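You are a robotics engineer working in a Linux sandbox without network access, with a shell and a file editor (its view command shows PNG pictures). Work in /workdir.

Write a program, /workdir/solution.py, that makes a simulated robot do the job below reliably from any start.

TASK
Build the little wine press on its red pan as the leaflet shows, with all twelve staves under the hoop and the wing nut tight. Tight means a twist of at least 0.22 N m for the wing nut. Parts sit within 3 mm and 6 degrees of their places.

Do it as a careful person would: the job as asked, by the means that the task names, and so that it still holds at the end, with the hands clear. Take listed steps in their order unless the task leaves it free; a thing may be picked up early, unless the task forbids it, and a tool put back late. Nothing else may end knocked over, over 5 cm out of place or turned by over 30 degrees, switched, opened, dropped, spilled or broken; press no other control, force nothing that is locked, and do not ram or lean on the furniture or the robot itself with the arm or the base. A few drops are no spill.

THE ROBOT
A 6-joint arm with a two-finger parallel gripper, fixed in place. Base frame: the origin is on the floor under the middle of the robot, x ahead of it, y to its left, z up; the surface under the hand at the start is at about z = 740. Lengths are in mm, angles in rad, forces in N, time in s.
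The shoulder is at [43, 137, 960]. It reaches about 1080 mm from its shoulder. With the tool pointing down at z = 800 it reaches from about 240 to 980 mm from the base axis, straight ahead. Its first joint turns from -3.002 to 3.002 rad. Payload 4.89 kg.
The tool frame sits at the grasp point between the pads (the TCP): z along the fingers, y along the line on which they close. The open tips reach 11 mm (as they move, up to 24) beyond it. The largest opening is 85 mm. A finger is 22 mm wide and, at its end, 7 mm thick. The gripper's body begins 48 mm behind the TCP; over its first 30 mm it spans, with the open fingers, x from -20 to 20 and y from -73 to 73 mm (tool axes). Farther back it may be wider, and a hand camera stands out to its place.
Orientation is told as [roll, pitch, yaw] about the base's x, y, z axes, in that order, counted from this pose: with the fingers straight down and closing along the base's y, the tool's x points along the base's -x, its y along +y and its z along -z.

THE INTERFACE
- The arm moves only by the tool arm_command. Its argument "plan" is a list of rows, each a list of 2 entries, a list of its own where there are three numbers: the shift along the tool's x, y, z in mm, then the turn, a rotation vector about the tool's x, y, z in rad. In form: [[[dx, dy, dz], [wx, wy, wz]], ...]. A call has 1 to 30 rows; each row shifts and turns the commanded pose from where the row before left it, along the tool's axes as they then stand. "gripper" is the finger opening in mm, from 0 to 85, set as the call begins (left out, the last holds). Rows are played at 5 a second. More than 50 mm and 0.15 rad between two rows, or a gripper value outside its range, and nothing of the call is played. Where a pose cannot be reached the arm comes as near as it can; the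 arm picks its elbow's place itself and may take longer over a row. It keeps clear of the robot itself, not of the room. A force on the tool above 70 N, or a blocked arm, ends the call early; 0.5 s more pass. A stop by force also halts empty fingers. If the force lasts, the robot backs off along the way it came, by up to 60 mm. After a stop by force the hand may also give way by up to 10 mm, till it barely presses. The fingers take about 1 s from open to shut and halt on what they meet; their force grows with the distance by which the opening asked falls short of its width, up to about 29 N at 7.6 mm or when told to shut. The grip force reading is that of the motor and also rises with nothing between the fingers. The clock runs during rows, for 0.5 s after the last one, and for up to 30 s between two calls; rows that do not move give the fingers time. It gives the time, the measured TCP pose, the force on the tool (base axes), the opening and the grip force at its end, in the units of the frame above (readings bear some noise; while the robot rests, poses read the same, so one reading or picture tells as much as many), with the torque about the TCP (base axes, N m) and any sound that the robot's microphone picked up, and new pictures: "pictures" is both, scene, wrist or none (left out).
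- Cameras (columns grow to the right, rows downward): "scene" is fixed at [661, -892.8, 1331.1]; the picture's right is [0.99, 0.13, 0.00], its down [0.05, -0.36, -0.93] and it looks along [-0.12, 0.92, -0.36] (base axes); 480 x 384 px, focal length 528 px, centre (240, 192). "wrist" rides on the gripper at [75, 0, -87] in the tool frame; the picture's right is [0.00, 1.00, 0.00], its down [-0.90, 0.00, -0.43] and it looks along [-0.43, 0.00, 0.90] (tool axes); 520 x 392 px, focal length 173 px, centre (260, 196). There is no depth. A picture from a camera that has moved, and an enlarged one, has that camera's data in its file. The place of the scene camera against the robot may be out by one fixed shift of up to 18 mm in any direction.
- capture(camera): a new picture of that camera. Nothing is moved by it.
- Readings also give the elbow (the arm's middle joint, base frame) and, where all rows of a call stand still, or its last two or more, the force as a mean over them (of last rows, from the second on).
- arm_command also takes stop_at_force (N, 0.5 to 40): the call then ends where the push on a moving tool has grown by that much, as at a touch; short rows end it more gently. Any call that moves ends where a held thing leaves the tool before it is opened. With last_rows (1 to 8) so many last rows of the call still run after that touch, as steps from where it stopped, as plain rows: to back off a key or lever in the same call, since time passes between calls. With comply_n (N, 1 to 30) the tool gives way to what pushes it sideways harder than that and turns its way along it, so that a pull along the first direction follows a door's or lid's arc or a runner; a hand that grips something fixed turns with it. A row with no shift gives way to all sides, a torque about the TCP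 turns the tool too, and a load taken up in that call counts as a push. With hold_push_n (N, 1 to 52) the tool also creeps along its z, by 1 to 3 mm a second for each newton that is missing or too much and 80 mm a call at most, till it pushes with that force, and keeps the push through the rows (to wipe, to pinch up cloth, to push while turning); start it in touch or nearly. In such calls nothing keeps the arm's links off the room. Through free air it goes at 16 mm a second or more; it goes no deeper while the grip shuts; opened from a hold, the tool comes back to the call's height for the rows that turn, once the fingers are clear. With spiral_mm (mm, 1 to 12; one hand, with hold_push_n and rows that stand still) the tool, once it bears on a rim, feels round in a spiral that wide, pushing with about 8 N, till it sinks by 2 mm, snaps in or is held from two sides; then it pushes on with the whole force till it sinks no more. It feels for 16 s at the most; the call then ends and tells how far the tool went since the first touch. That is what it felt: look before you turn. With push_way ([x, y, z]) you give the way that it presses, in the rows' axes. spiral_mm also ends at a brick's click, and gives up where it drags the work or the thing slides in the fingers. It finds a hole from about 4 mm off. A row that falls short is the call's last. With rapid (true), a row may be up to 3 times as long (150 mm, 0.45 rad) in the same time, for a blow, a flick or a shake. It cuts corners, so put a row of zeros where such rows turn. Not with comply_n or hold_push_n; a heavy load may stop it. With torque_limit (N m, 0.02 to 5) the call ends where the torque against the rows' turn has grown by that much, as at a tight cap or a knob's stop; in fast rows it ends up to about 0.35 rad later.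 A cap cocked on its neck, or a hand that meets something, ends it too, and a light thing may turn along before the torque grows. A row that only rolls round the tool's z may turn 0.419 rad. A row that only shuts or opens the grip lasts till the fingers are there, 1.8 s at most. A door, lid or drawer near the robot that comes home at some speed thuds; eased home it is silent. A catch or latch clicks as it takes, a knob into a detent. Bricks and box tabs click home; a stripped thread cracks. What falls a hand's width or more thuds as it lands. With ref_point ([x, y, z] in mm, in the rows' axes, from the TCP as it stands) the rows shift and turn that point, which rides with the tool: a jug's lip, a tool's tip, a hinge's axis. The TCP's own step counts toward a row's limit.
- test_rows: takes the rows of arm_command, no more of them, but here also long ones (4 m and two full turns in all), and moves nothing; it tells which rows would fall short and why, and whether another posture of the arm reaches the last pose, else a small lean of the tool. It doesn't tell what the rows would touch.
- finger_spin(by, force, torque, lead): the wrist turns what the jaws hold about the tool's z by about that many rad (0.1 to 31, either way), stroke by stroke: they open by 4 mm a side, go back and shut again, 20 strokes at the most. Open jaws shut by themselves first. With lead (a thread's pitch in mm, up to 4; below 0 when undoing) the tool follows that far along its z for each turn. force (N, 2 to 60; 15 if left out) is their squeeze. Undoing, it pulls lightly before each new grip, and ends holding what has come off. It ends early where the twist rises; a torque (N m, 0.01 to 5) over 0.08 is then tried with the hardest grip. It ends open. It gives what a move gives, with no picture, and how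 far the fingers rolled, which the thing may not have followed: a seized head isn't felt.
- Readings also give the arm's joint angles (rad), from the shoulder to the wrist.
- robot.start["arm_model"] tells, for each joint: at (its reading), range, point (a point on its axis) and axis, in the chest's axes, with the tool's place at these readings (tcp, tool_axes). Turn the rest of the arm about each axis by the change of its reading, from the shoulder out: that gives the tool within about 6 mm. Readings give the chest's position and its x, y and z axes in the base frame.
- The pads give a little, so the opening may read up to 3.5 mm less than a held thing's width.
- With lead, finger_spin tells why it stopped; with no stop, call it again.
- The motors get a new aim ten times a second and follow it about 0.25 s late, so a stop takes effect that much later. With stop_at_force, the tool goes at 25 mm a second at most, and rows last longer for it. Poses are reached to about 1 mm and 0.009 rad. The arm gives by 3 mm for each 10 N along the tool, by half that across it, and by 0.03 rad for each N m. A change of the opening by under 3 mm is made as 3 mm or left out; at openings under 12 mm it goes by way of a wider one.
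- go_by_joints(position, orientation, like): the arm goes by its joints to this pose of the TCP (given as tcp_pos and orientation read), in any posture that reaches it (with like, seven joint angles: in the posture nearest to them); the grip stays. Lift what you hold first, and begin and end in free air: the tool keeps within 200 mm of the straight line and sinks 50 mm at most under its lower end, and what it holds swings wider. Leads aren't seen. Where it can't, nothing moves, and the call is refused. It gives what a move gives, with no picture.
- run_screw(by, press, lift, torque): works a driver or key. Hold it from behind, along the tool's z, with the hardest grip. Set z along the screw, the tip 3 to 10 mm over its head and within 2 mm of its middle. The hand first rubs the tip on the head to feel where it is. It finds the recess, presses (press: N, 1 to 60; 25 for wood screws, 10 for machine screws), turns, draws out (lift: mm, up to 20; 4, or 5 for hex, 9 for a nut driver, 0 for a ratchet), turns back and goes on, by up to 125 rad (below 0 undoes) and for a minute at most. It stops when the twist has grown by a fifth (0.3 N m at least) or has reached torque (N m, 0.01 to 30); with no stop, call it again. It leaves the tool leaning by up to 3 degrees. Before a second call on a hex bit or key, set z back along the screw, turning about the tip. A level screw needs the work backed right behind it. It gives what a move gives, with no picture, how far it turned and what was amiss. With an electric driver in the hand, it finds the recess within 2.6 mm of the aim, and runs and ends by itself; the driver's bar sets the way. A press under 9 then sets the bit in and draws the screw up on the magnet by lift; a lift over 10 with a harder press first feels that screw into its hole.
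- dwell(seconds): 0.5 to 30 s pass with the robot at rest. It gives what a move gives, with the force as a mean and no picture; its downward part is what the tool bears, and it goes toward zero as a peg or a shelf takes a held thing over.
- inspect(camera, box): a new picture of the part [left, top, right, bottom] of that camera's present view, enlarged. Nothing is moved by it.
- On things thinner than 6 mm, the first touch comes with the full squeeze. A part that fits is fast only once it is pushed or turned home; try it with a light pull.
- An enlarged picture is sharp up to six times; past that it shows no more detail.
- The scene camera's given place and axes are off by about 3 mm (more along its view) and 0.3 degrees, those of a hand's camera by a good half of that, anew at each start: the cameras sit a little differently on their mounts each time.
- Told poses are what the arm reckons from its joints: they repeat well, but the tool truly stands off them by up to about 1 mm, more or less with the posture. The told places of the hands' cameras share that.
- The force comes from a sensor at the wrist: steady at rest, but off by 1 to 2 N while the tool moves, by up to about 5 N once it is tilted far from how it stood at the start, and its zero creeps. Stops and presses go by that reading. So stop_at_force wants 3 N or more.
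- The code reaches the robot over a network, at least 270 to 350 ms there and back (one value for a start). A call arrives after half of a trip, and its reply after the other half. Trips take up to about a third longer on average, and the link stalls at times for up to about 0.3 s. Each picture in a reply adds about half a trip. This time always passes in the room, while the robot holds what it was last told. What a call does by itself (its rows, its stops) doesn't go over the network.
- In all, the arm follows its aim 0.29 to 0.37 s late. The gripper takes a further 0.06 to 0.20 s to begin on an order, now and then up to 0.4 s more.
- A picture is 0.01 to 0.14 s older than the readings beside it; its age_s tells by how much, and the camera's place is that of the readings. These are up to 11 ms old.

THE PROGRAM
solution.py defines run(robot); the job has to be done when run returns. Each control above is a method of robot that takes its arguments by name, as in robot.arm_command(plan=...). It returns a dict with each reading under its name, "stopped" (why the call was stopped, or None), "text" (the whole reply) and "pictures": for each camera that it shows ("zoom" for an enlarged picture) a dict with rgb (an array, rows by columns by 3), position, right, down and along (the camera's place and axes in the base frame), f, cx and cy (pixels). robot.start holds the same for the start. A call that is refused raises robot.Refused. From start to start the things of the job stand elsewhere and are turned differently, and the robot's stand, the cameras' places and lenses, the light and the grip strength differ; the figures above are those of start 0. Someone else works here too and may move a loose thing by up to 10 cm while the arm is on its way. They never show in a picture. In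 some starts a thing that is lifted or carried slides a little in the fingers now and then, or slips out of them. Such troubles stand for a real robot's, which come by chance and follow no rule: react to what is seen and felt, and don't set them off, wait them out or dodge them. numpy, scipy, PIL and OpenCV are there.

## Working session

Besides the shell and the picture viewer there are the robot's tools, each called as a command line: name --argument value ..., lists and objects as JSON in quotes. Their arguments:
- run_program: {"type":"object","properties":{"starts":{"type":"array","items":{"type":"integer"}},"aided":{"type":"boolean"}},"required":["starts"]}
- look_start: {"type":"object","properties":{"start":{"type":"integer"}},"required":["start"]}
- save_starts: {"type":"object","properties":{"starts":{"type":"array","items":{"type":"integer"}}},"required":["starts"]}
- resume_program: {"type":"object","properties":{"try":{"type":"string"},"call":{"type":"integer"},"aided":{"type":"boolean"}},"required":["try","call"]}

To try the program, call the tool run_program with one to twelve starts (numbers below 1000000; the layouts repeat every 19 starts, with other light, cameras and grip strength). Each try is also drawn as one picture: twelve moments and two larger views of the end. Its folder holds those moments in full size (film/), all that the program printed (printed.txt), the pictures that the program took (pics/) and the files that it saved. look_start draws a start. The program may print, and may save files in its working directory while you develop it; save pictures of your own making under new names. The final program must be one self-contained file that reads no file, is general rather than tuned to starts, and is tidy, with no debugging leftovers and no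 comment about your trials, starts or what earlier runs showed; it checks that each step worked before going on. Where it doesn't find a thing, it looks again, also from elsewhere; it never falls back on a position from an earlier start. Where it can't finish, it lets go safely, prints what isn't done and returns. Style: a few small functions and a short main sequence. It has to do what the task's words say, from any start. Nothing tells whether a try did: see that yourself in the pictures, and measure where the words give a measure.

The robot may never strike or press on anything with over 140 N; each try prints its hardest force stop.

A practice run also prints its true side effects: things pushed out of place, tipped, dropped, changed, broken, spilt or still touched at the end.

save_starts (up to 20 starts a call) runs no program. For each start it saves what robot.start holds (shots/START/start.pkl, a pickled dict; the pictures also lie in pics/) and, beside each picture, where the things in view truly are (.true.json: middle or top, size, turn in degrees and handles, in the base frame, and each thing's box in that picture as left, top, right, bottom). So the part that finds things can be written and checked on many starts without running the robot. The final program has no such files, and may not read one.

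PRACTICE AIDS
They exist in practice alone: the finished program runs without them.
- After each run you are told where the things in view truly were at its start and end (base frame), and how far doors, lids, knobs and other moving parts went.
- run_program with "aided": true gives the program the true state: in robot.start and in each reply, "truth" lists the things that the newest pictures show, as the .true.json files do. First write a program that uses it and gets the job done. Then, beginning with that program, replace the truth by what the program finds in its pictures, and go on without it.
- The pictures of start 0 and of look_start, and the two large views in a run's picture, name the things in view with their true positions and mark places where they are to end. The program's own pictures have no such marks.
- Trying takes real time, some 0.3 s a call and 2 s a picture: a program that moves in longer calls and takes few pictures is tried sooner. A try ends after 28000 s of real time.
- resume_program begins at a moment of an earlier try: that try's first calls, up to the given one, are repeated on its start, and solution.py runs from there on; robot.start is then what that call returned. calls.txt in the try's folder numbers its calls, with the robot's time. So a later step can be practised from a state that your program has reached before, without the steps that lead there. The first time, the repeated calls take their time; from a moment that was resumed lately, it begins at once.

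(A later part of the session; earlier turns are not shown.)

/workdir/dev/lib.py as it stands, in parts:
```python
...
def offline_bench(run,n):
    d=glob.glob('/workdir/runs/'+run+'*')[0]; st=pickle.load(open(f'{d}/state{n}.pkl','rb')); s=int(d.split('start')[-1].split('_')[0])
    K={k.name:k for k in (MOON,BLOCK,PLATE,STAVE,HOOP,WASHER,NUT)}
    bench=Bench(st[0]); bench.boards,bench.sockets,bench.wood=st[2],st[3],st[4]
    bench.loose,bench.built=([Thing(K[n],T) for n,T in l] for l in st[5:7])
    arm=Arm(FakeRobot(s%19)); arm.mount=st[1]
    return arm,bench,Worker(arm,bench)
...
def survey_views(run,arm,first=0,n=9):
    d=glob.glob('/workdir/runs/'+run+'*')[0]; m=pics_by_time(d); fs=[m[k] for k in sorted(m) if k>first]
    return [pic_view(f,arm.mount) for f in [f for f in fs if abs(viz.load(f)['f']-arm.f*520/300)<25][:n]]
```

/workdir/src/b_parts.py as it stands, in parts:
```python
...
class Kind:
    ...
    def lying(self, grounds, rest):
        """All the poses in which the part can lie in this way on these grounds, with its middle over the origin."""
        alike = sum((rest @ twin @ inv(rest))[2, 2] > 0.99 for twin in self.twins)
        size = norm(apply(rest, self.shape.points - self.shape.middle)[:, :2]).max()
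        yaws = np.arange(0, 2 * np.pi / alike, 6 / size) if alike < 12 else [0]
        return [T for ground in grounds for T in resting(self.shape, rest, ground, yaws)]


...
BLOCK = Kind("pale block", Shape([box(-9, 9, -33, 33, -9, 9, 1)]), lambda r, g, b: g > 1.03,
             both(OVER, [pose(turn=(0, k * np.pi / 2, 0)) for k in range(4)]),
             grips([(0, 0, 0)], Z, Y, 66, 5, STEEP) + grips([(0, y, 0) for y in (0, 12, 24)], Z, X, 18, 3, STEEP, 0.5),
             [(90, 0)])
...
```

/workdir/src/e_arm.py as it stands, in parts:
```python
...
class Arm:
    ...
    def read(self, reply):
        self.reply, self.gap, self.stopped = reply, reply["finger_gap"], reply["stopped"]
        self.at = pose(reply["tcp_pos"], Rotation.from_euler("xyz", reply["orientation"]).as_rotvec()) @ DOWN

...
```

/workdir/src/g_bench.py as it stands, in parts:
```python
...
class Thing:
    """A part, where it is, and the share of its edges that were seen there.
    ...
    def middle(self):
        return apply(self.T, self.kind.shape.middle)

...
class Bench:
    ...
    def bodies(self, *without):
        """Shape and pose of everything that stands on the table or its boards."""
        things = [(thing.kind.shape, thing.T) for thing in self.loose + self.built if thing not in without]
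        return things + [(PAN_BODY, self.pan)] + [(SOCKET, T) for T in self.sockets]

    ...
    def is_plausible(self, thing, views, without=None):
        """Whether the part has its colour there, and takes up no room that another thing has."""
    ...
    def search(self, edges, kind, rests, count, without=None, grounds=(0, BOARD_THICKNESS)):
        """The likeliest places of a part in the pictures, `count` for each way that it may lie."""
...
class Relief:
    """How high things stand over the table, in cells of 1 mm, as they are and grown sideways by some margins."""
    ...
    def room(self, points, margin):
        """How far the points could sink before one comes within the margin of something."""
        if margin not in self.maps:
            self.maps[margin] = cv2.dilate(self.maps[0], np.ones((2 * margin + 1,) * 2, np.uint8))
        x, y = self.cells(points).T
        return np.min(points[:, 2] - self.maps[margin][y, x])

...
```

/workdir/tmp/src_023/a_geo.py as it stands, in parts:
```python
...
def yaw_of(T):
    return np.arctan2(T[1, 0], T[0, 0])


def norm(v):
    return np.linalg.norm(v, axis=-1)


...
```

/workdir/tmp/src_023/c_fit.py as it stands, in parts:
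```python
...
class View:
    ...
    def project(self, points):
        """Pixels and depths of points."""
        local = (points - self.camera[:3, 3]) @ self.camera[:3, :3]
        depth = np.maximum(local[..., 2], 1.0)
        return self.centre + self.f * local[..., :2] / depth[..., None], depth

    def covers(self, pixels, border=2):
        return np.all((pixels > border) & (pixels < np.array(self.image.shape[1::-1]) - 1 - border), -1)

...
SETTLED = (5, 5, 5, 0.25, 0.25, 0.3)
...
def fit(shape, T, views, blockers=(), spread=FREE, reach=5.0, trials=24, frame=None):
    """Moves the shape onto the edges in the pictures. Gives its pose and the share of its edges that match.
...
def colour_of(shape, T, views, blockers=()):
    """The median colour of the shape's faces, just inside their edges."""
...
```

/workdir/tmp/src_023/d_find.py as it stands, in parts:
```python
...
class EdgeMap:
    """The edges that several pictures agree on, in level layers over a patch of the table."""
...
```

run_program --starts '[105,106,107,108,109,110,111,112,113]'

```text
start 105: the program ran to its end; ended at 72 s after 36 calls; force stops 0; side effects: none; picture: runs/030_start105/film.png
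truly, at the start (base frame, mm): press pan middle [698.0, -170.0, 810.0], turned -33.0 degrees; oak stave middle [850.0, 225.0, 792.0], turned -90.0 degrees; oak stave middle [850.0, 160.0, 792.0], turned -90.0 degrees; oak stave middle [850.0, 95.0, 792.0], turned -90.0 degrees; oak stave middle [850.0, 30.0, 792.0], turned -90.0 degrees; oak stave middle [785.0, 225.0, 792.0], turned -90.0 degrees; oak stave middle [785.0, 160.0, 792.0], turned -90.0 degrees; oak stave middle [785.0, 95.0, 792.0], turned -90.0 degrees; oak stave middle [785.0, 30.0, 792.0], turned -90.0 degrees; oak stave middle [720.0, 225.0, 792.0], turned -90.0 degrees; oak stave middle [720.0, 160.0, 792.0], turned -90.0 degrees; oak stave middle [720.0, 95.0, 792.0], turned -90.0 degrees; oak stave middle [720.0, 30.0, 792.0], turned -90.0 degrees; half-moon board middle [632.0, -423.0, 766.0], turned 16.0 degrees; pale block middle [594.0, 131.0, 759.0], turned -44.0 degrees; half-moon board middle [612.0, -538.0, 766.0], turned -90.0 degrees
truly, at the end (base frame, mm): press pan middle [698.0, -170.0, 810.0], turned -33.0 degrees; oak stave middle [850.0, 225.0, 792.0], turned -90.0 degrees; oak stave middle [850.0, 160.0, 792.0], turned -90.0 degrees; oak stave middle [850.0, 95.0, 792.0], turned -90.0 degrees; oak stave middle [850.0, 30.0, 792.0], turned -90.0 degrees; oak stave middle [785.0, 225.0, 792.0], turned -90.0 degrees; oak stave middle [785.0, 160.0, 792.0], turned -90.0 degrees; oak stave middle [785.0, 95.0, 792.0], turned -90.0 degrees; oak stave middle [785.0, 30.0, 792.0], turned -90.0 degrees; oak stave middle [720.0, 225.0, 792.0], turned -90.0 degrees; oak stave middle [720.0, 160.0, 792.0], turned -90.0 degrees; oak stave middle [720.0, 95.0, 792.0], turned -90.0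 degrees; oak stave middle [720.0, 30.0, 792.0], turned -90.0 degrees; half-moon board middle [632.0, -423.0, 766.0], turned 16.0 degrees; pale block middle [594.0, 131.0, 759.0], turned -44.0 degrees; half-moon board middle [612.0, -538.0, 766.0], turned -90.0 degrees
pan? [ 707. -158.  738.] 0.88
pan [ 705.92 -158.24  740.24] 0.85 [0.1  0.43 0.46]
  71 stock 0.81
boards [[724.0, 127.0], [724.0, -473.0]] [0.17 0.22 0.65]
racked [0.68, 0.69, 0.7, 0.7, 0.71, 0.73, 0.73, 0.74, 0.74, 0.75, 0.78, 0.82]
hoop [0.87, 0.24]; half-moon board [0.72, 0.69, 0.28]; red plate [0.78, 0.05]; wing nut [0.67, 0.15]; brass washer [0.81, 0.49]; pale block [0.82, 0.75, 0.31]; 
  71 == step 0
mount [1.4, 0.3, -2.5, -0.6, -2.8, 1.3]
[('hoop', [785, -418, 759], 0), ('half-m', [631, -423, 766], 0), ('half-m', [612, -538, 766], 1), ('red pl', [873, -620, 758], 12), ('wing n', [677, -569, 762], 89), ('brass ', [783, -551, 754], 3), ('pale b', [594, 131, 758], 0), ('pale b', [819, 288, 755], 8)]

start 106: the program ran to its end; ended at 74 s after 36 calls; force stops 0; side effects: none; picture: runs/030_start106/film.png
truly, at the start (base frame, mm): press pan middle [469.0, -487.0, 810.0], turned -125.0 degrees; oak stave middle [818.0, -266.0, 792.0], turned -134.0 degrees; oak stave middle [773.0, -313.0, 792.0], turned -134.0 degrees; oak stave middle [728.0, -359.0, 792.0], turned -134.0 degrees; oak stave middle [682.0, -406.0, 792.0], turned -134.0 degrees; oak stave middle [771.0, -221.0, 792.0], turned -134.0 degrees; oak stave middle [726.0, -267.0, 792.0], turned -134.0 degrees; oak stave middle [681.0, -314.0, 792.0], turned -134.0 degrees; oak stave middle [636.0, -361.0, 792.0], turned -134.0 degrees; oak stave middle [725.0, -176.0, 792.0], turned -134.0 degrees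; oak stave middle [679.0, -222.0, 792.0], turned -134.0 degrees; oak stave middle [634.0, -269.0, 792.0], turned -134.0 degrees; oak stave middle [589.0, -316.0, 792.0], turned -134.0 degrees; half-moon board middle [222.0, -632.0, 766.0], turned 111.0 degrees; pale block middle [600.0, -237.0, 759.0], turned -73.0 degrees; half-moon board middle [72.0, -672.0, 766.0], turned -166.0 degrees
truly, at the end (base frame, mm): press pan middle [469.0, -487.0, 810.0], turned -125.0 degrees; oak stave middle [818.0, -266.0, 792.0], turned -134.0 degrees; oak stave middle [773.0, -313.0, 792.0], turned -134.0 degrees; oak stave middle [728.0, -359.0, 792.0], turned -134.0 degrees; oak stave middle [682.0, -406.0, 792.0], turned -134.0 degrees; oak stave middle [771.0, -221.0, 792.0], turned -134.0 degrees; oak stave middle [726.0, -267.0, 792.0], turned -134.0 degrees; oak stave middle [681.0, -314.0, 792.0], turned -134.0 degrees; oak stave middle [636.0, -361.0, 792.0], turned -134.0 degrees; oak stave middle [725.0, -176.0, 792.0], turned -134.0 degrees; oak stave middle [679.0, -222.0, 792.0], turned -134.0 degrees; oak stave middle [634.0, -269.0, 792.0], turned -134.0 degrees; oak stave middle [589.0, -316.0, 792.0], turned -134.0 degrees; half-moon board middle [222.0, -632.0, 766.0], turned 111.0 degrees; pale block middle [600.0, -237.0, 759.0], turned -73.0 degrees; half-moon board middle [72.0, -672.0, 766.0], turned -166.0 degrees
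pan? [ 478. -496.  739.] 0.85
pan [ 481.65 -495.31  739.26] 0.86 [0.08 0.42 0.44]
  73 stock 0.83
boards [[660.0, -248.0], [228.0, -702.0]] [0.2  0.24 0.66]
racked [0.68, 0.7, 0.7, 0.71, 0.73, 0.73, 0.73, 0.75, 0.75, 0.76, 0.77, 0.78]
hoop [0.89, 0.19]; half-moon board [0.74, 0.72, 0.25]; red plate [0.8, 0.05]; wing nut [0.64, 0.3]; brass washer [0.86, 0.16]; pale block [0.91, 0.81, 0.25]; 
  73 == step 0
mount [-1.0, 1.0, 2.0, -4.9, 2.9, -0.4]
[('hoop', [358, -734, 757], 0), ('half-m', [72, -671, 765], 0), ('half-m', [223, -632, 764], 0), ('red pl', [246, -909, 758], 14), ('wing n', [139, -753, 762], 88), ('brass ', [308, -607, 753], 2), ('pale b', [657, -100, 757], 1), ('pale b', [600, -237, 757], 1)]

start 107: the program ran to its end; ended at 72 s after 37 calls; force stops 0; side effects: none; picture: runs/030_start107/film.png
truly, at the start (base frame, mm): press pan middle [607.0, -224.0, 810.0], turned -22.0 degrees; oak stave middle [950.0, -10.0, 792.0], turned -137.0 degrees; oak stave middle [903.0, -54.0, 792.0], turned -137.0 degrees; oak stave middle [855.0, -99.0, 792.0], turned -137.0 degrees; oak stave middle [808.0, -143.0, 792.0], turned -137.0 degrees; oak stave middle [906.0, 38.0, 792.0], turned -137.0 degrees; oak stave middle [858.0, -7.0, 792.0], turned -137.0 degrees; oak stave middle [811.0, -51.0, 792.0], turned -137.0 degrees; oak stave middle [763.0, -96.0, 792.0], turned -137.0 degrees; oak stave middle [861.0, 85.0, 792.0], turned -137.0 degrees; oak stave middle [814.0, 41.0, 792.0], turned -137.0 degrees; oak stave middle [766.0, -4.0, 792.0], turned -137.0 degrees; oak stave middle [719.0, -48.0, 792.0], turned -137.0 degrees; half-moon board middle [350.0, -289.0, 766.0], turned -137.0 degrees; pale block middle [794.0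, 77.0, 759.0], turned -54.0 degrees; half-moon board middle [169.0, -403.0, 764.0], turned -11.0 degrees
truly, at the end (base frame, mm): press pan middle [607.0, -224.0, 810.0], turned -22.0 degrees; oak stave middle [950.0, -10.0, 792.0], turned -137.0 degrees; oak stave middle [903.0, -54.0, 792.0], turned -137.0 degrees; oak stave middle [855.0, -99.0, 792.0], turned -137.0 degrees; oak stave middle [808.0, -143.0, 792.0], turned -137.0 degrees; oak stave middle [906.0, 38.0, 792.0], turned -137.0 degrees; oak stave middle [858.0, -7.0, 792.0], turned -137.0 degrees; oak stave middle [811.0, -51.0, 792.0], turned -137.0 degrees; oak stave middle [763.0, -96.0, 792.0], turned -137.0 degrees; oak stave middle [861.0, 85.0, 792.0], turned -137.0 degrees; oak stave middle [814.0, 41.0, 792.0], turned -137.0 degrees; oak stave middle [766.0, -4.0, 792.0], turned -137.0 degrees; oak stave middle [719.0, -48.0, 792.0], turned -137.0 degrees; half-moon board middle [350.0, -289.0, 766.0], turned -137.0 degrees; pale block middle [794.0, 77.0, 759.0], turned -54.0 degrees; half-moon board middle [169.0, -403.0, 764.0], turned -11.0 degrees
pan? [ 613. -211.  742.] 0.91
pan [ 612.18 -210.14  739.62] 0.84 [0.08 0.44 0.46]
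  71 stock 0.81
boards [[793.0, 15.0], [380.0, -417.0]] [0.19 0.29 0.66]
racked [0.72, 0.72, 0.72, 0.73, 0.74, 0.74, 0.77, 0.77, 0.78, 0.78, 0.8, 0.8]
hoop [0.86, 0.21]; half-moon board [0.78, 0.67, 0.26]; red plate [0.76, 0.13]; wing nut [0.64, 0.26]; brass washer [0.85, 0.3]; pale block [0.89, 0.79, 0.27]; 
  71 == step 0
mount [1.5, -1.8, 2.4, 0.8, -0.9, -1.4]
[('hoop', [460, -423, 758], 0), ('half-m', [350, -289, 764], 1), ('half-m', [170, -403, 764], 11), ('red pl', [389, -557, 760], 0), ('wing n', [290, -438, 765], 1), ('brass ', [311, -525, 754], 1), ('pale b', [694, 98, 757], 0), ('pale b', [794, 77, 758], 1)]

start 108: the program ran to its end; ended at 71 s after 36 calls; force stops 0; side effects: none; picture: runs/030_start108/film.png
truly, at the start (base frame, mm): press pan middle [623.0, -300.0, 810.0], turned -54.0 degrees; oak stave middle [965.0, -90.0, 792.0], turned -138.0 degrees; oak stave middle [917.0, -133.0, 792.0], turned -138.0 degrees; oak stave middle [869.0, -177.0, 792.0], turned -138.0 degrees; oak stave middle [821.0, -221.0, 792.0], turned -138.0 degrees; oak stave middle [922.0, -42.0, 792.0], turned -138.0 degrees; oak stave middle [874.0, -85.0, 792.0], turned -138.0 degrees; oak stave middle [825.0, -129.0, 792.0], turned -138.0 degrees; oak stave middle [777.0, -173.0, 792.0], turned -138.0 degrees; oak stave middle [878.0, 7.0, 792.0], turned -138.0 degrees; oak stave middle [830.0, -37.0, 792.0], turned -138.0 degrees; oak stave middle [782.0, -81.0, 792.0], turned -138.0 degrees; oak stave middle [734.0, -125.0, 792.0], turned -138.0 degrees; half-moon board middle [281.0, -410.0, 766.0], turned 128.0 degrees; pale block middle [770.0, 124.0, 758.0], turned -117.0 degrees; half-moon board middle [202.0, -455.0, 766.0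], turned 131.0 degrees
truly, at the end (base frame, mm): press pan middle [623.0, -300.0, 810.0], turned -54.0 degrees; oak stave middle [965.0, -90.0, 792.0], turned -138.0 degrees; oak stave middle [917.0, -133.0, 792.0], turned -138.0 degrees; oak stave middle [869.0, -177.0, 792.0], turned -138.0 degrees; oak stave middle [821.0, -221.0, 792.0], turned -138.0 degrees; oak stave middle [922.0, -42.0, 792.0], turned -138.0 degrees; oak stave middle [874.0, -85.0, 792.0], turned -138.0 degrees; oak stave middle [825.0, -129.0, 792.0], turned -138.0 degrees; oak stave middle [777.0, -173.0, 792.0], turned -138.0 degrees; oak stave middle [878.0, 7.0, 792.0], turned -138.0 degrees; oak stave middle [830.0, -37.0, 792.0], turned -138.0 degrees; oak stave middle [782.0, -81.0, 792.0], turned -138.0 degrees; oak stave middle [734.0, -125.0, 792.0], turned -138.0 degrees; half-moon board middle [281.0, -410.0, 766.0], turned 128.0 degrees; pale block middle [770.0, 124.0, 758.0], turned -117.0 degrees; half-moon board middle [202.0, -455.0, 766.0], turned 131.0 degrees
pan? [ 635. -294.  738.] 0.9
pan [ 634.34 -292.06  739.74] 0.8 [0.09 0.38 0.4 ]
  70 stock 0.81
boards [[808.0, -63.0], [392.0, -487.0]] [0.26 0.43 0.64]
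racked [0.7, 0.71, 0.71, 0.73, 0.74, 0.74, 0.75, 0.75, 0.75, 0.77, 0.77, 0.79]
hoop [0.83, 0.03]; half-moon board [0.78, 0.7, 0.2]; red plate [0.72, 0.05]; wing nut [0.59, 0.22]; brass washer [0.81, 0.19]; pale block [0.84, 0.79, 0.26]; 
  70 == step 0
mount [0.4, -0.5, -1.0, -1.9, 2.2, -2.8]
[('hoop', [473, -513, 757], 0), ('half-m', [281, -410, 766], 1), ('half-m', [202, -455, 765], 0), ('red pl', [424, -688, 758], 14), ('wing n', [303, -510, 765], 0), ('brass ', [417, -393, 754], 2), ('pale b', [770, 123, 756], 14), ('pale b', [688, 10, 758], 4)]

start 109: the program ran to its end; ended at 92 s after 45 calls; force stops 0; side effects: none; picture: runs/030_start109/film.png
truly, at the start (base frame, mm): press pan middle [579.0, 330.0, 810.0], turned 63.0 degrees; oak stave middle [401.0, 734.0, 792.0], turned -46.0 degrees; oak stave middle [446.0, 687.0, 792.0], turned -46.0 degrees; oak stave middle [491.0, 641.0, 792.0], turned -46.0 degrees; oak stave middle [537.0, 594.0, 792.0], turned -46.0 degrees; oak stave middle [354.0, 688.0, 792.0], turned -46.0 degrees; oak stave middle [399.0, 642.0, 792.0], turned -46.0 degrees; oak stave middle [445.0, 595.0, 792.0], turned -46.0 degrees; oak stave middle [490.0, 549.0, 792.0], turned -46.0 degrees; oak stave middle [307.0, 643.0, 792.0], turned -46.0 degrees; oak stave middle [353.0, 597.0, 792.0], turned -46.0 degrees; oak stave middle [398.0, 550.0, 792.0], turned -46.0 degrees; oak stave middle [443.0, 503.0, 792.0], turned -46.0 degrees; half-moon board middle [663.0, 83.0, 766.0], turned -174.0 degrees; pale block middle [336.0, 508.0, 759.0], turned -28.0 degrees; half-moon board middle [810.0, -40.0, 766.0], turned 105.0 degrees
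truly, at the end (base frame, mm): press pan middle [579.0, 330.0, 810.0], turned 63.0 degrees; oak stave middle [401.0, 734.0, 792.0], turned -46.0 degrees; oak stave middle [446.0, 687.0, 792.0], turned -46.0 degrees; oak stave middle [491.0, 641.0, 792.0], turned -46.0 degrees; oak stave middle [537.0, 594.0, 792.0], turned -46.0 degrees; oak stave middle [354.0, 688.0, 792.0], turned -46.0 degrees; oak stave middle [399.0, 642.0, 792.0], turned -46.0 degrees; oak stave middle [445.0, 595.0, 792.0], turned -46.0 degrees; oak stave middle [490.0, 549.0, 792.0], turned -46.0 degrees; oak stave middle [307.0, 643.0, 792.0], turned -46.0 degrees; oak stave middle [353.0, 597.0, 792.0], turned -46.0 degrees; oak stave middle [398.0, 550.0, 792.0], turned -46.0 degrees; oak stave middle [443.0, 503.0, 792.0], turned -46.0 degrees; half-moon board middle [663.0, 83.0, 766.0], turned -174.0 degrees; pale block middle [336.0, 508.0, 759.0], turned -28.0 degrees; half-moon board middle [810.0, -40.0, 766.0], turned 105.0 degrees
pan? [524. 352. 740.] 0.15
pan? [244. 261. 737.] 0.08
pan? [-122.  469.  734.] 0.09
pan? [-150.  450.  738.] 0.09
pan? [570. 336. 740.] 0.83
pan [566.37 336.37 739.24] 0.74 [0.07 0.38 0.43]
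  91 stock 0.65
boards [[379.0, 576.0], [811.0, 147.0]] [0.12 0.18 0.55]
racked [0.57, 0.57, 0.59, 0.6, 0.61, 0.62, 0.62, 0.63, 0.63, 0.63, 0.67, 0.71]
hoop [0.75]; half-moon board [0.62, 0.62, 0.18]; red plate [0.68, 0.07]; wing nut [0.52, 0.23]; brass washer [0.72, 0.27]; pale block [0.7, 0.69, 0.44]; 
  91 == step 0
mount [1.3, -1.6, -1.2, 0.9, 1.9, 2.5]
[('hoop', [853, 257, 757], 0), ('half-m', [811, -40, 764], 0), ('half-m', [663, 83, 765], 1), ('red pl', [994, 132, 757], 14), ('wing n', [838, 59, 765], 1), ('brass ', [905, 87, 753], 6), ('pale b', [216, 580, 756], 3), ('pale b', [336, 508, 758], 3)]

start 110: the program ran to its end; ended at 76 s after 37 calls; force stops 0; side effects: none; picture: runs/030_start110/film.png
truly, at the start (base frame, mm): press pan middle [665.0, -71.0, 810.0], turned -120.0 degrees; oak stave middle [850.0, 325.0, 792.0], turned -90.0 degrees; oak stave middle [850.0, 260.0, 792.0], turned -90.0 degrees; oak stave middle [850.0, 195.0, 792.0], turned -90.0 degrees; oak stave middle [850.0, 130.0, 792.0], turned -90.0 degrees; oak stave middle [785.0, 325.0, 792.0], turned -90.0 degrees; oak stave middle [785.0, 260.0, 792.0], turned -90.0 degrees; oak stave middle [785.0, 195.0, 792.0], turned -90.0 degrees; oak stave middle [785.0, 130.0, 792.0], turned -90.0 degrees; oak stave middle [720.0, 325.0, 792.0], turned -90.0 degrees; oak stave middle [720.0, 260.0, 792.0], turned -90.0 degrees; oak stave middle [720.0, 195.0, 792.0], turned -90.0 degrees; oak stave middle [720.0, 130.0, 792.0], turned -90.0 degrees; half-moon board middle [590.0, -323.0, 766.0], turned -86.0 degrees; pale block middle [879.0, 386.0, 749.0], turned 72.0 degrees; half-moon board middle [598.0, -453.0, 766.0], turned -86.0 degrees
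truly, at the end (base frame, mm): press pan middle [665.0, -71.0, 810.0], turned -120.0 degrees; oak stave middle [850.0, 325.0, 792.0], turned -90.0 degrees; oak stave middle [850.0, 260.0, 792.0], turned -90.0 degrees; oak stave middle [850.0, 195.0, 792.0], turned -90.0 degrees; oak stave middle [850.0, 130.0, 792.0], turned -90.0 degrees; oak stave middle [785.0, 325.0, 792.0], turned -90.0 degrees; oak stave middle [785.0, 260.0, 792.0], turned -90.0 degrees; oak stave middle [785.0, 195.0, 792.0], turned -90.0 degrees; oak stave middle [785.0, 130.0, 792.0], turned -90.0 degrees; oak stave middle [720.0, 325.0, 792.0], turned -90.0 degrees; oak stave middle [720.0, 260.0, 792.0], turned -90.0 degrees; oak stave middle [720.0, 195.0, 792.0], turned -90.0 degrees; oak stave middle [720.0, 130.0, 792.0], turned -90.0 degrees; half-moon board middle [590.0, -323.0, 766.0], turned -86.0 degrees; pale block middle [879.0, 386.0, 749.0], turned 72.0 degrees; half-moon board middle [598.0, -453.0, 766.0], turned -86.0 degrees
pan? [680. -79. 744.] 0.9
pan [678.72 -79.13 739.71] 0.88 [0.09 0.43 0.44]
  75 stock 0.85
boards [[725.0, 227.0], [709.0, -381.0]] [0.2  0.31 0.69]
racked [0.72, 0.74, 0.74, 0.75, 0.77, 0.77, 0.77, 0.77, 0.78, 0.8, 0.81, 0.82]
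hoop [0.89, 0.19]; half-moon board [0.76, 0.75, 0.21]; red plate [0.82, 0.2]; wing nut [0.69, 0.22]; brass washer [0.48, 0.32]; pale block [0.75, 0.75, 0.26]; 
  75 == step 0
mount [-0.3, -1.9, 1.7, -0.7, -1.1, -4.4]
[('hoop', [718, -322, 758], 0), ('half-m', [591, -323, 765], 0), ('half-m', [599, -453, 765], 0), ('red pl', [846, -493, 760], 0), ('wing n', [668, -464, 765], 0), ('brass ', [717, -518, 748], 20), ('pale b', [879, 385, 749], 2), ('pale b', [667, 397, 748], 2)]

start 111: the program ran to its end; ended at 74 s after 36 calls; force stops 0; side effects: none; picture: runs/030_start111/film.png
truly, at the start (base frame, mm): press pan middle [513.0, 485.0, 810.0], turned -46.0 degrees; oak stave middle [304.0, 826.0, 792.0], turned -47.0 degrees; oak stave middle [349.0, 778.0, 792.0], turned -47.0 degrees; oak stave middle [393.0, 731.0, 792.0], turned -47.0 degrees; oak stave middle [438.0, 684.0, 792.0], turned -47.0 degrees; oak stave middle [257.0, 781.0, 792.0], turned -47.0 degrees; oak stave middle [301.0, 734.0, 792.0], turned -47.0 degrees; oak stave middle [346.0, 687.0, 792.0], turned -47.0 degrees; oak stave middle [391.0, 639.0, 792.0], turned -47.0 degrees; oak stave middle [209.0, 736.0, 792.0], turned -47.0 degrees; oak stave middle [254.0, 689.0, 792.0], turned -47.0 degrees; oak stave middle [299.0, 642.0, 792.0], turned -47.0 degrees; oak stave middle [343.0, 595.0, 792.0], turned -47.0 degrees; half-moon board middle [616.0, 213.0, 766.0], turned -59.0 degrees; pale block middle [139.0, 720.0, 759.0], turned 71.0 degrees; half-moon board middle [695.0, 126.0, 766.0], turned -47.0 degrees
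truly, at the end (base frame, mm): press pan middle [513.0, 485.0, 810.0], turned -46.0 degrees; oak stave middle [304.0, 826.0, 792.0], turned -47.0 degrees; oak stave middle [349.0, 778.0, 792.0], turned -47.0 degrees; oak stave middle [393.0, 731.0, 792.0], turned -47.0 degrees; oak stave middle [438.0, 684.0, 792.0], turned -47.0 degrees; oak stave middle [257.0, 781.0, 792.0], turned -47.0 degrees; oak stave middle [301.0, 734.0, 792.0], turned -47.0 degrees; oak stave middle [346.0, 687.0, 792.0], turned -47.0 degrees; oak stave middle [391.0, 639.0, 792.0], turned -47.0 degrees; oak stave middle [209.0, 736.0, 792.0], turned -47.0 degrees; oak stave middle [254.0, 689.0, 792.0], turned -47.0 degrees; oak stave middle [299.0, 642.0, 792.0], turned -47.0 degrees; oak stave middle [343.0, 595.0, 792.0], turned -47.0 degrees; half-moon board middle [616.0, 213.0, 766.0], turned -59.0 degrees; pale block middle [139.0, 720.0, 759.0], turned 71.0 degrees; half-moon board middle [695.0, 126.0, 766.0], turned -47.0 degrees
pan? [524. 499. 741.] 0.77
pan [524.34 496.11 739.29] 0.8 [0.09 0.39 0.44]
  74 stock 0.77
boards [[280.0, 669.0], [734.0, 252.0]] [0.24 0.61 0.61]
racked [0.64, 0.65, 0.67, 0.69, 0.69, 0.7, 0.7, 0.71, 0.71, 0.71, 0.73, 0.76]
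hoop [0.83, 0.21]; half-moon board [0.7, 0.7, 0.22]; red plate [0.73, 0.03]; wing nut [0.65, 0.27]; brass washer [0.81, 0.22]; pale block [0.78, 0.71, 0.43]; 
  74 == step 0
mount [1.4, 0.3, 1.1, 1.5, -7.1, 1.6]
[('hoop', [742, 351, 757], 0), ('half-m', [616, 214, 765], 0), ('half-m', [695, 126, 764], 1), ('red pl', [884, 233, 759], 1), ('wing n', [769, 125, 761], 88), ('brass ', [809, 199, 753], 4), ('pale b', [203, 811, 750], 4), ('pale b', [140, 721, 757], 4)]

start 112: the program ran to its end; ended at 76 s after 37 calls; force stops 0; side effects: none; picture: runs/030_start112/film.png
truly, at the start (base frame, mm): press pan middle [393.0, 445.0, 810.0], turned -36.0 degrees; oak stave middle [195.0, 795.0, 792.0], turned -45.0 degrees; oak stave middle [241.0, 749.0, 792.0], turned -45.0 degrees; oak stave middle [287.0, 703.0, 792.0], turned -45.0 degrees; oak stave middle [333.0, 657.0, 792.0], turned -45.0 degrees; oak stave middle [149.0, 749.0, 792.0], turned -45.0 degrees; oak stave middle [195.0, 703.0, 792.0], turned -45.0 degrees; oak stave middle [241.0, 657.0, 792.0], turned -45.0 degrees; oak stave middle [287.0, 611.0, 792.0], turned -45.0 degrees; oak stave middle [103.0, 703.0, 792.0], turned -45.0 degrees; oak stave middle [149.0, 657.0, 792.0], turned -45.0 degrees; oak stave middle [195.0, 611.0, 792.0], turned -45.0 degrees; oak stave middle [241.0, 565.0, 792.0], turned -45.0 degrees; half-moon board middle [491.0, 174.0, 766.0], turned 53.0 degrees; pale block middle [98.0, 789.0, 749.0], turned -35.0 degrees; half-moon board middle [554.0, 44.0, 766.0], turned -43.0 degrees
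truly, at the end (base frame, mm): press pan middle [393.0, 445.0, 810.0], turned -36.0 degrees; oak stave middle [195.0, 795.0, 792.0], turned -45.0 degrees; oak stave middle [241.0, 749.0, 792.0], turned -45.0 degrees; oak stave middle [287.0, 703.0, 792.0], turned -45.0 degrees; oak stave middle [333.0, 657.0, 792.0], turned -45.0 degrees; oak stave middle [149.0, 749.0, 792.0], turned -45.0 degrees; oak stave middle [195.0, 703.0, 792.0], turned -45.0 degrees; oak stave middle [241.0, 657.0, 792.0], turned -45.0 degrees; oak stave middle [287.0, 611.0, 792.0], turned -45.0 degrees; oak stave middle [103.0, 703.0, 792.0], turned -45.0 degrees; oak stave middle [149.0, 657.0, 792.0], turned -45.0 degrees; oak stave middle [195.0, 611.0, 792.0], turned -45.0 degrees; oak stave middle [241.0, 565.0, 792.0], turned -45.0 degrees; half-moon board middle [491.0, 174.0, 766.0], turned 53.0 degrees; pale block middle [98.0, 789.0, 749.0], turned -35.0 degrees; half-moon board middle [554.0, 44.0, 766.0], turned -43.0 degrees
pan? [403. 456. 739.] 0.9
pan [401.4  457.45 738.6 ] 0.78 [0.06 0.4  0.43]
  75 stock 0.73
boards [[174.0, 637.0], [595.0, 198.0]] [0.26 0.59 0.59]
racked [0.62, 0.64, 0.66, 0.67, 0.67, 0.67, 0.7, 0.7, 0.7, 0.72, 0.73, 0.75]
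hoop [0.81, 0.18]; half-moon board [0.68, 0.65, 0.2]; red plate [0.7, 0.01]; wing nut [0.64, 0.28]; brass washer [0.73, 0.37]; pale block [0.81, 0.8, 0.54]; 
  75 == step 0
mount [1.6, -2.2, 0.1, -0.4, 0.0, -1.3]
[('hoop', [602, 312, 756], 0), ('half-m', [491, 174, 764], 1), ('half-m', [553, 45, 765], 0), ('red pl', [757, 222, 759], 1), ('wing n', [656, 67, 762], 91), ('brass ', [655, 157, 752], 5), ('pale b', [114, 512, 757], 1), ('pale b', [97, 790, 747], 1)]

start 113: the program ran to its end; ended at 77 s after 37 calls; force stops 0; side effects: none; picture: runs/030_start113/film.png
truly, at the start (base frame, mm): press pan middle [344.0, -512.0, 810.0], turned 19.0 degrees; oak stave middle [729.0, -331.0, 792.0], turned -133.0 degrees; oak stave middle [684.0, -378.0, 792.0], turned -133.0 degrees; oak stave middle [639.0, -426.0, 792.0], turned -133.0 degrees; oak stave middle [595.0, -473.0, 792.0], turned -133.0 degrees; oak stave middle [681.0, -287.0, 792.0], turned -133.0 degrees; oak stave middle [637.0, -334.0, 792.0], turned -133.0 degrees; oak stave middle [592.0, -381.0, 792.0], turned -133.0 degrees; oak stave middle [548.0, -428.0, 792.0], turned -133.0 degrees; oak stave middle [634.0, -242.0, 792.0], turned -133.0 degrees; oak stave middle [589.0, -289.0, 792.0], turned -133.0 degrees; oak stave middle [545.0, -337.0, 792.0], turned -133.0 degrees; oak stave middle [500.0, -384.0, 792.0], turned -133.0 degrees; half-moon board middle [109.0, -621.0, 766.0], turned -80.0 degrees; pale block middle [598.0, -175.0, 759.0], turned 155.0 degrees; half-moon board middle [-33.0, -700.0, 766.0], turned 116.0 degrees
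truly, at the end (base frame, mm): press pan middle [344.0, -512.0, 810.0], turned 19.0 degrees; oak stave middle [729.0, -331.0, 792.0], turned -133.0 degrees; oak stave middle [684.0, -378.0, 792.0], turned -133.0 degrees; oak stave middle [639.0, -426.0, 792.0], turned -133.0 degrees; oak stave middle [595.0, -473.0, 792.0], turned -133.0 degrees; oak stave middle [681.0, -287.0, 792.0], turned -133.0 degrees; oak stave middle [637.0, -334.0, 792.0], turned -133.0 degrees; oak stave middle [592.0, -381.0, 792.0], turned -133.0 degrees; oak stave middle [548.0, -428.0, 792.0], turned -133.0 degrees; oak stave middle [634.0, -242.0, 792.0], turned -133.0 degrees; oak stave middle [589.0, -289.0, 792.0], turned -133.0 degrees; oak stave middle [545.0, -337.0, 792.0], turned -133.0 degrees; oak stave middle [500.0, -384.0, 792.0], turned -133.0 degrees; half-moon board middle [109.0, -621.0, 766.0], turned -80.0 degrees; pale block middle [598.0, -175.0, 759.0], turned 155.0 degrees; half-moon board middle [-33.0, -700.0, 766.0], turned 116.0 degrees
pan? [ 340. -500.  737.] 0.89
pan [ 338.82 -497.38  739.1 ] 0.83 [0.07 0.39 0.46]
  77 stock 0.79
boards [[570.0, -316.0], [134.0, -749.0]] [0.19 0.2  0.64]
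racked [0.67, 0.68, 0.7, 0.72, 0.73, 0.73, 0.74, 0.74, 0.75, 0.75, 0.76, 0.83]
hoop [0.86, 0.19]; half-moon board [0.72, 0.67, 0.23]; red plate [0.76, 0.18]; wing nut [0.68, 0.31]; brass washer [0.8, 0.29]; pale block [0.85, 0.8, 0.29]; 
  77 == step 0
mount [2.8, -0.2, -2.7, 1.2, 0.4, 0.8]
[('hoop', [215, -751, 757], 0), ('half-m', [109, -622, 765], 0), ('half-m', [-33, -700, 764], 1), ('red pl', [157, -942, 759], 1), ('wing n', [49, -797, 762], 89), ('brass ', [87, -829, 753], 3), ('pale b', [598, -176, 758], 2), ('pale b', [524, -281, 757], 0)]
```

```bash
cd /workdir; cat > tmp/t1.py <<'E'
exec(open('/workdir/dev/lib.py').read())
run='029_start98'
arm,bench,w=offline_bench(run,0)
views=survey_views(run,arm,30); print(len(views))
b=[t for t in bench.loose if t.kind is BLOCK][1]; bench.loose.remove(b)
edges = EdgeMap(views, bench.pan[:2, 3] - 650, bench.pan[:2, 3] + 650, 2)
peaks = edges.search(BLOCK.shape, BLOCK.lying(bench.table + np.array((0,10)), BLOCK.rests[0]), 400)
rel=Relief(bench)
for k,(s,T) in enumerate(peaks):
    t=Thing(BLOCK,T)
    if norm(t.middle[:2]-[364,904])<40:
        F,sh=fit(BLOCK.shape,T,views,bench.bodies(),SETTLED,9)
        print(k,round(s,2),t.middle.round(),np.degrees(yaw_of(T)).round(),rel.room(t.points,3),bench.is_plausible(t,views),colour_of(BLOCK.shape,T,views,bench.bodies())/bench.wood,sh,F[:3,3].round(),bench.is_plausible(Thing(BLOCK,F),views),colour_of(BLOCK.shape,F,views,bench.bodies())/bench.wood)
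print([round(float(s),2) for s,T in peaks[:100:5]])
ims=[]
for v in views:
    p=v.project(np.array([364,904,755.]))[0]
    if v.covers(p,20): x,y=np.int32(p); ims.append(cv2.resize(cv2.getRectSubPix(np.uint8(v.image[...,::-1]),(120,120),(float(x),float(y))),None,fx=3,fy=3,interpolation=cv2.INTER_CUBIC))
cv2.imwrite('tmp/a.png',np.hstack(ims))
E
python3 tmp/t1.py | sed 's/np.float64//g'
```

```text
9
73 0.4 [365. 904. 759.] 30.0 0.10667833754916956 True [1.15548531 1.19324606 1.11676437] 0.796122719469914 [363. 905. 755.] True [1.18356436 1.25101581 1.16595683]
300 0.34 [379. 922. 749.] 30.0 -1.1115575830444868e-05 False [1.00989297 0.95629567 0.87357629] 0.38549418586306183 [376. 923. 750.] False [0.99386037 0.93484059 0.84169753]
341 0.33 [375. 930. 749.] 30.0 -1.1115575830444868e-05 False [1.00987448 0.94993522 0.85642737] 0.3540945418475786 [374. 928. 749.] False [0.99773074 0.93594921 0.83416797]
[0.71, 0.48, 0.46, 0.45, 0.44, 0.43, 0.43, 0.43, 0.42, 0.42, 0.41, 0.41, 0.41, 0.41, 0.4, 0.4, 0.4, 0.4, 0.4, 0.39]
```

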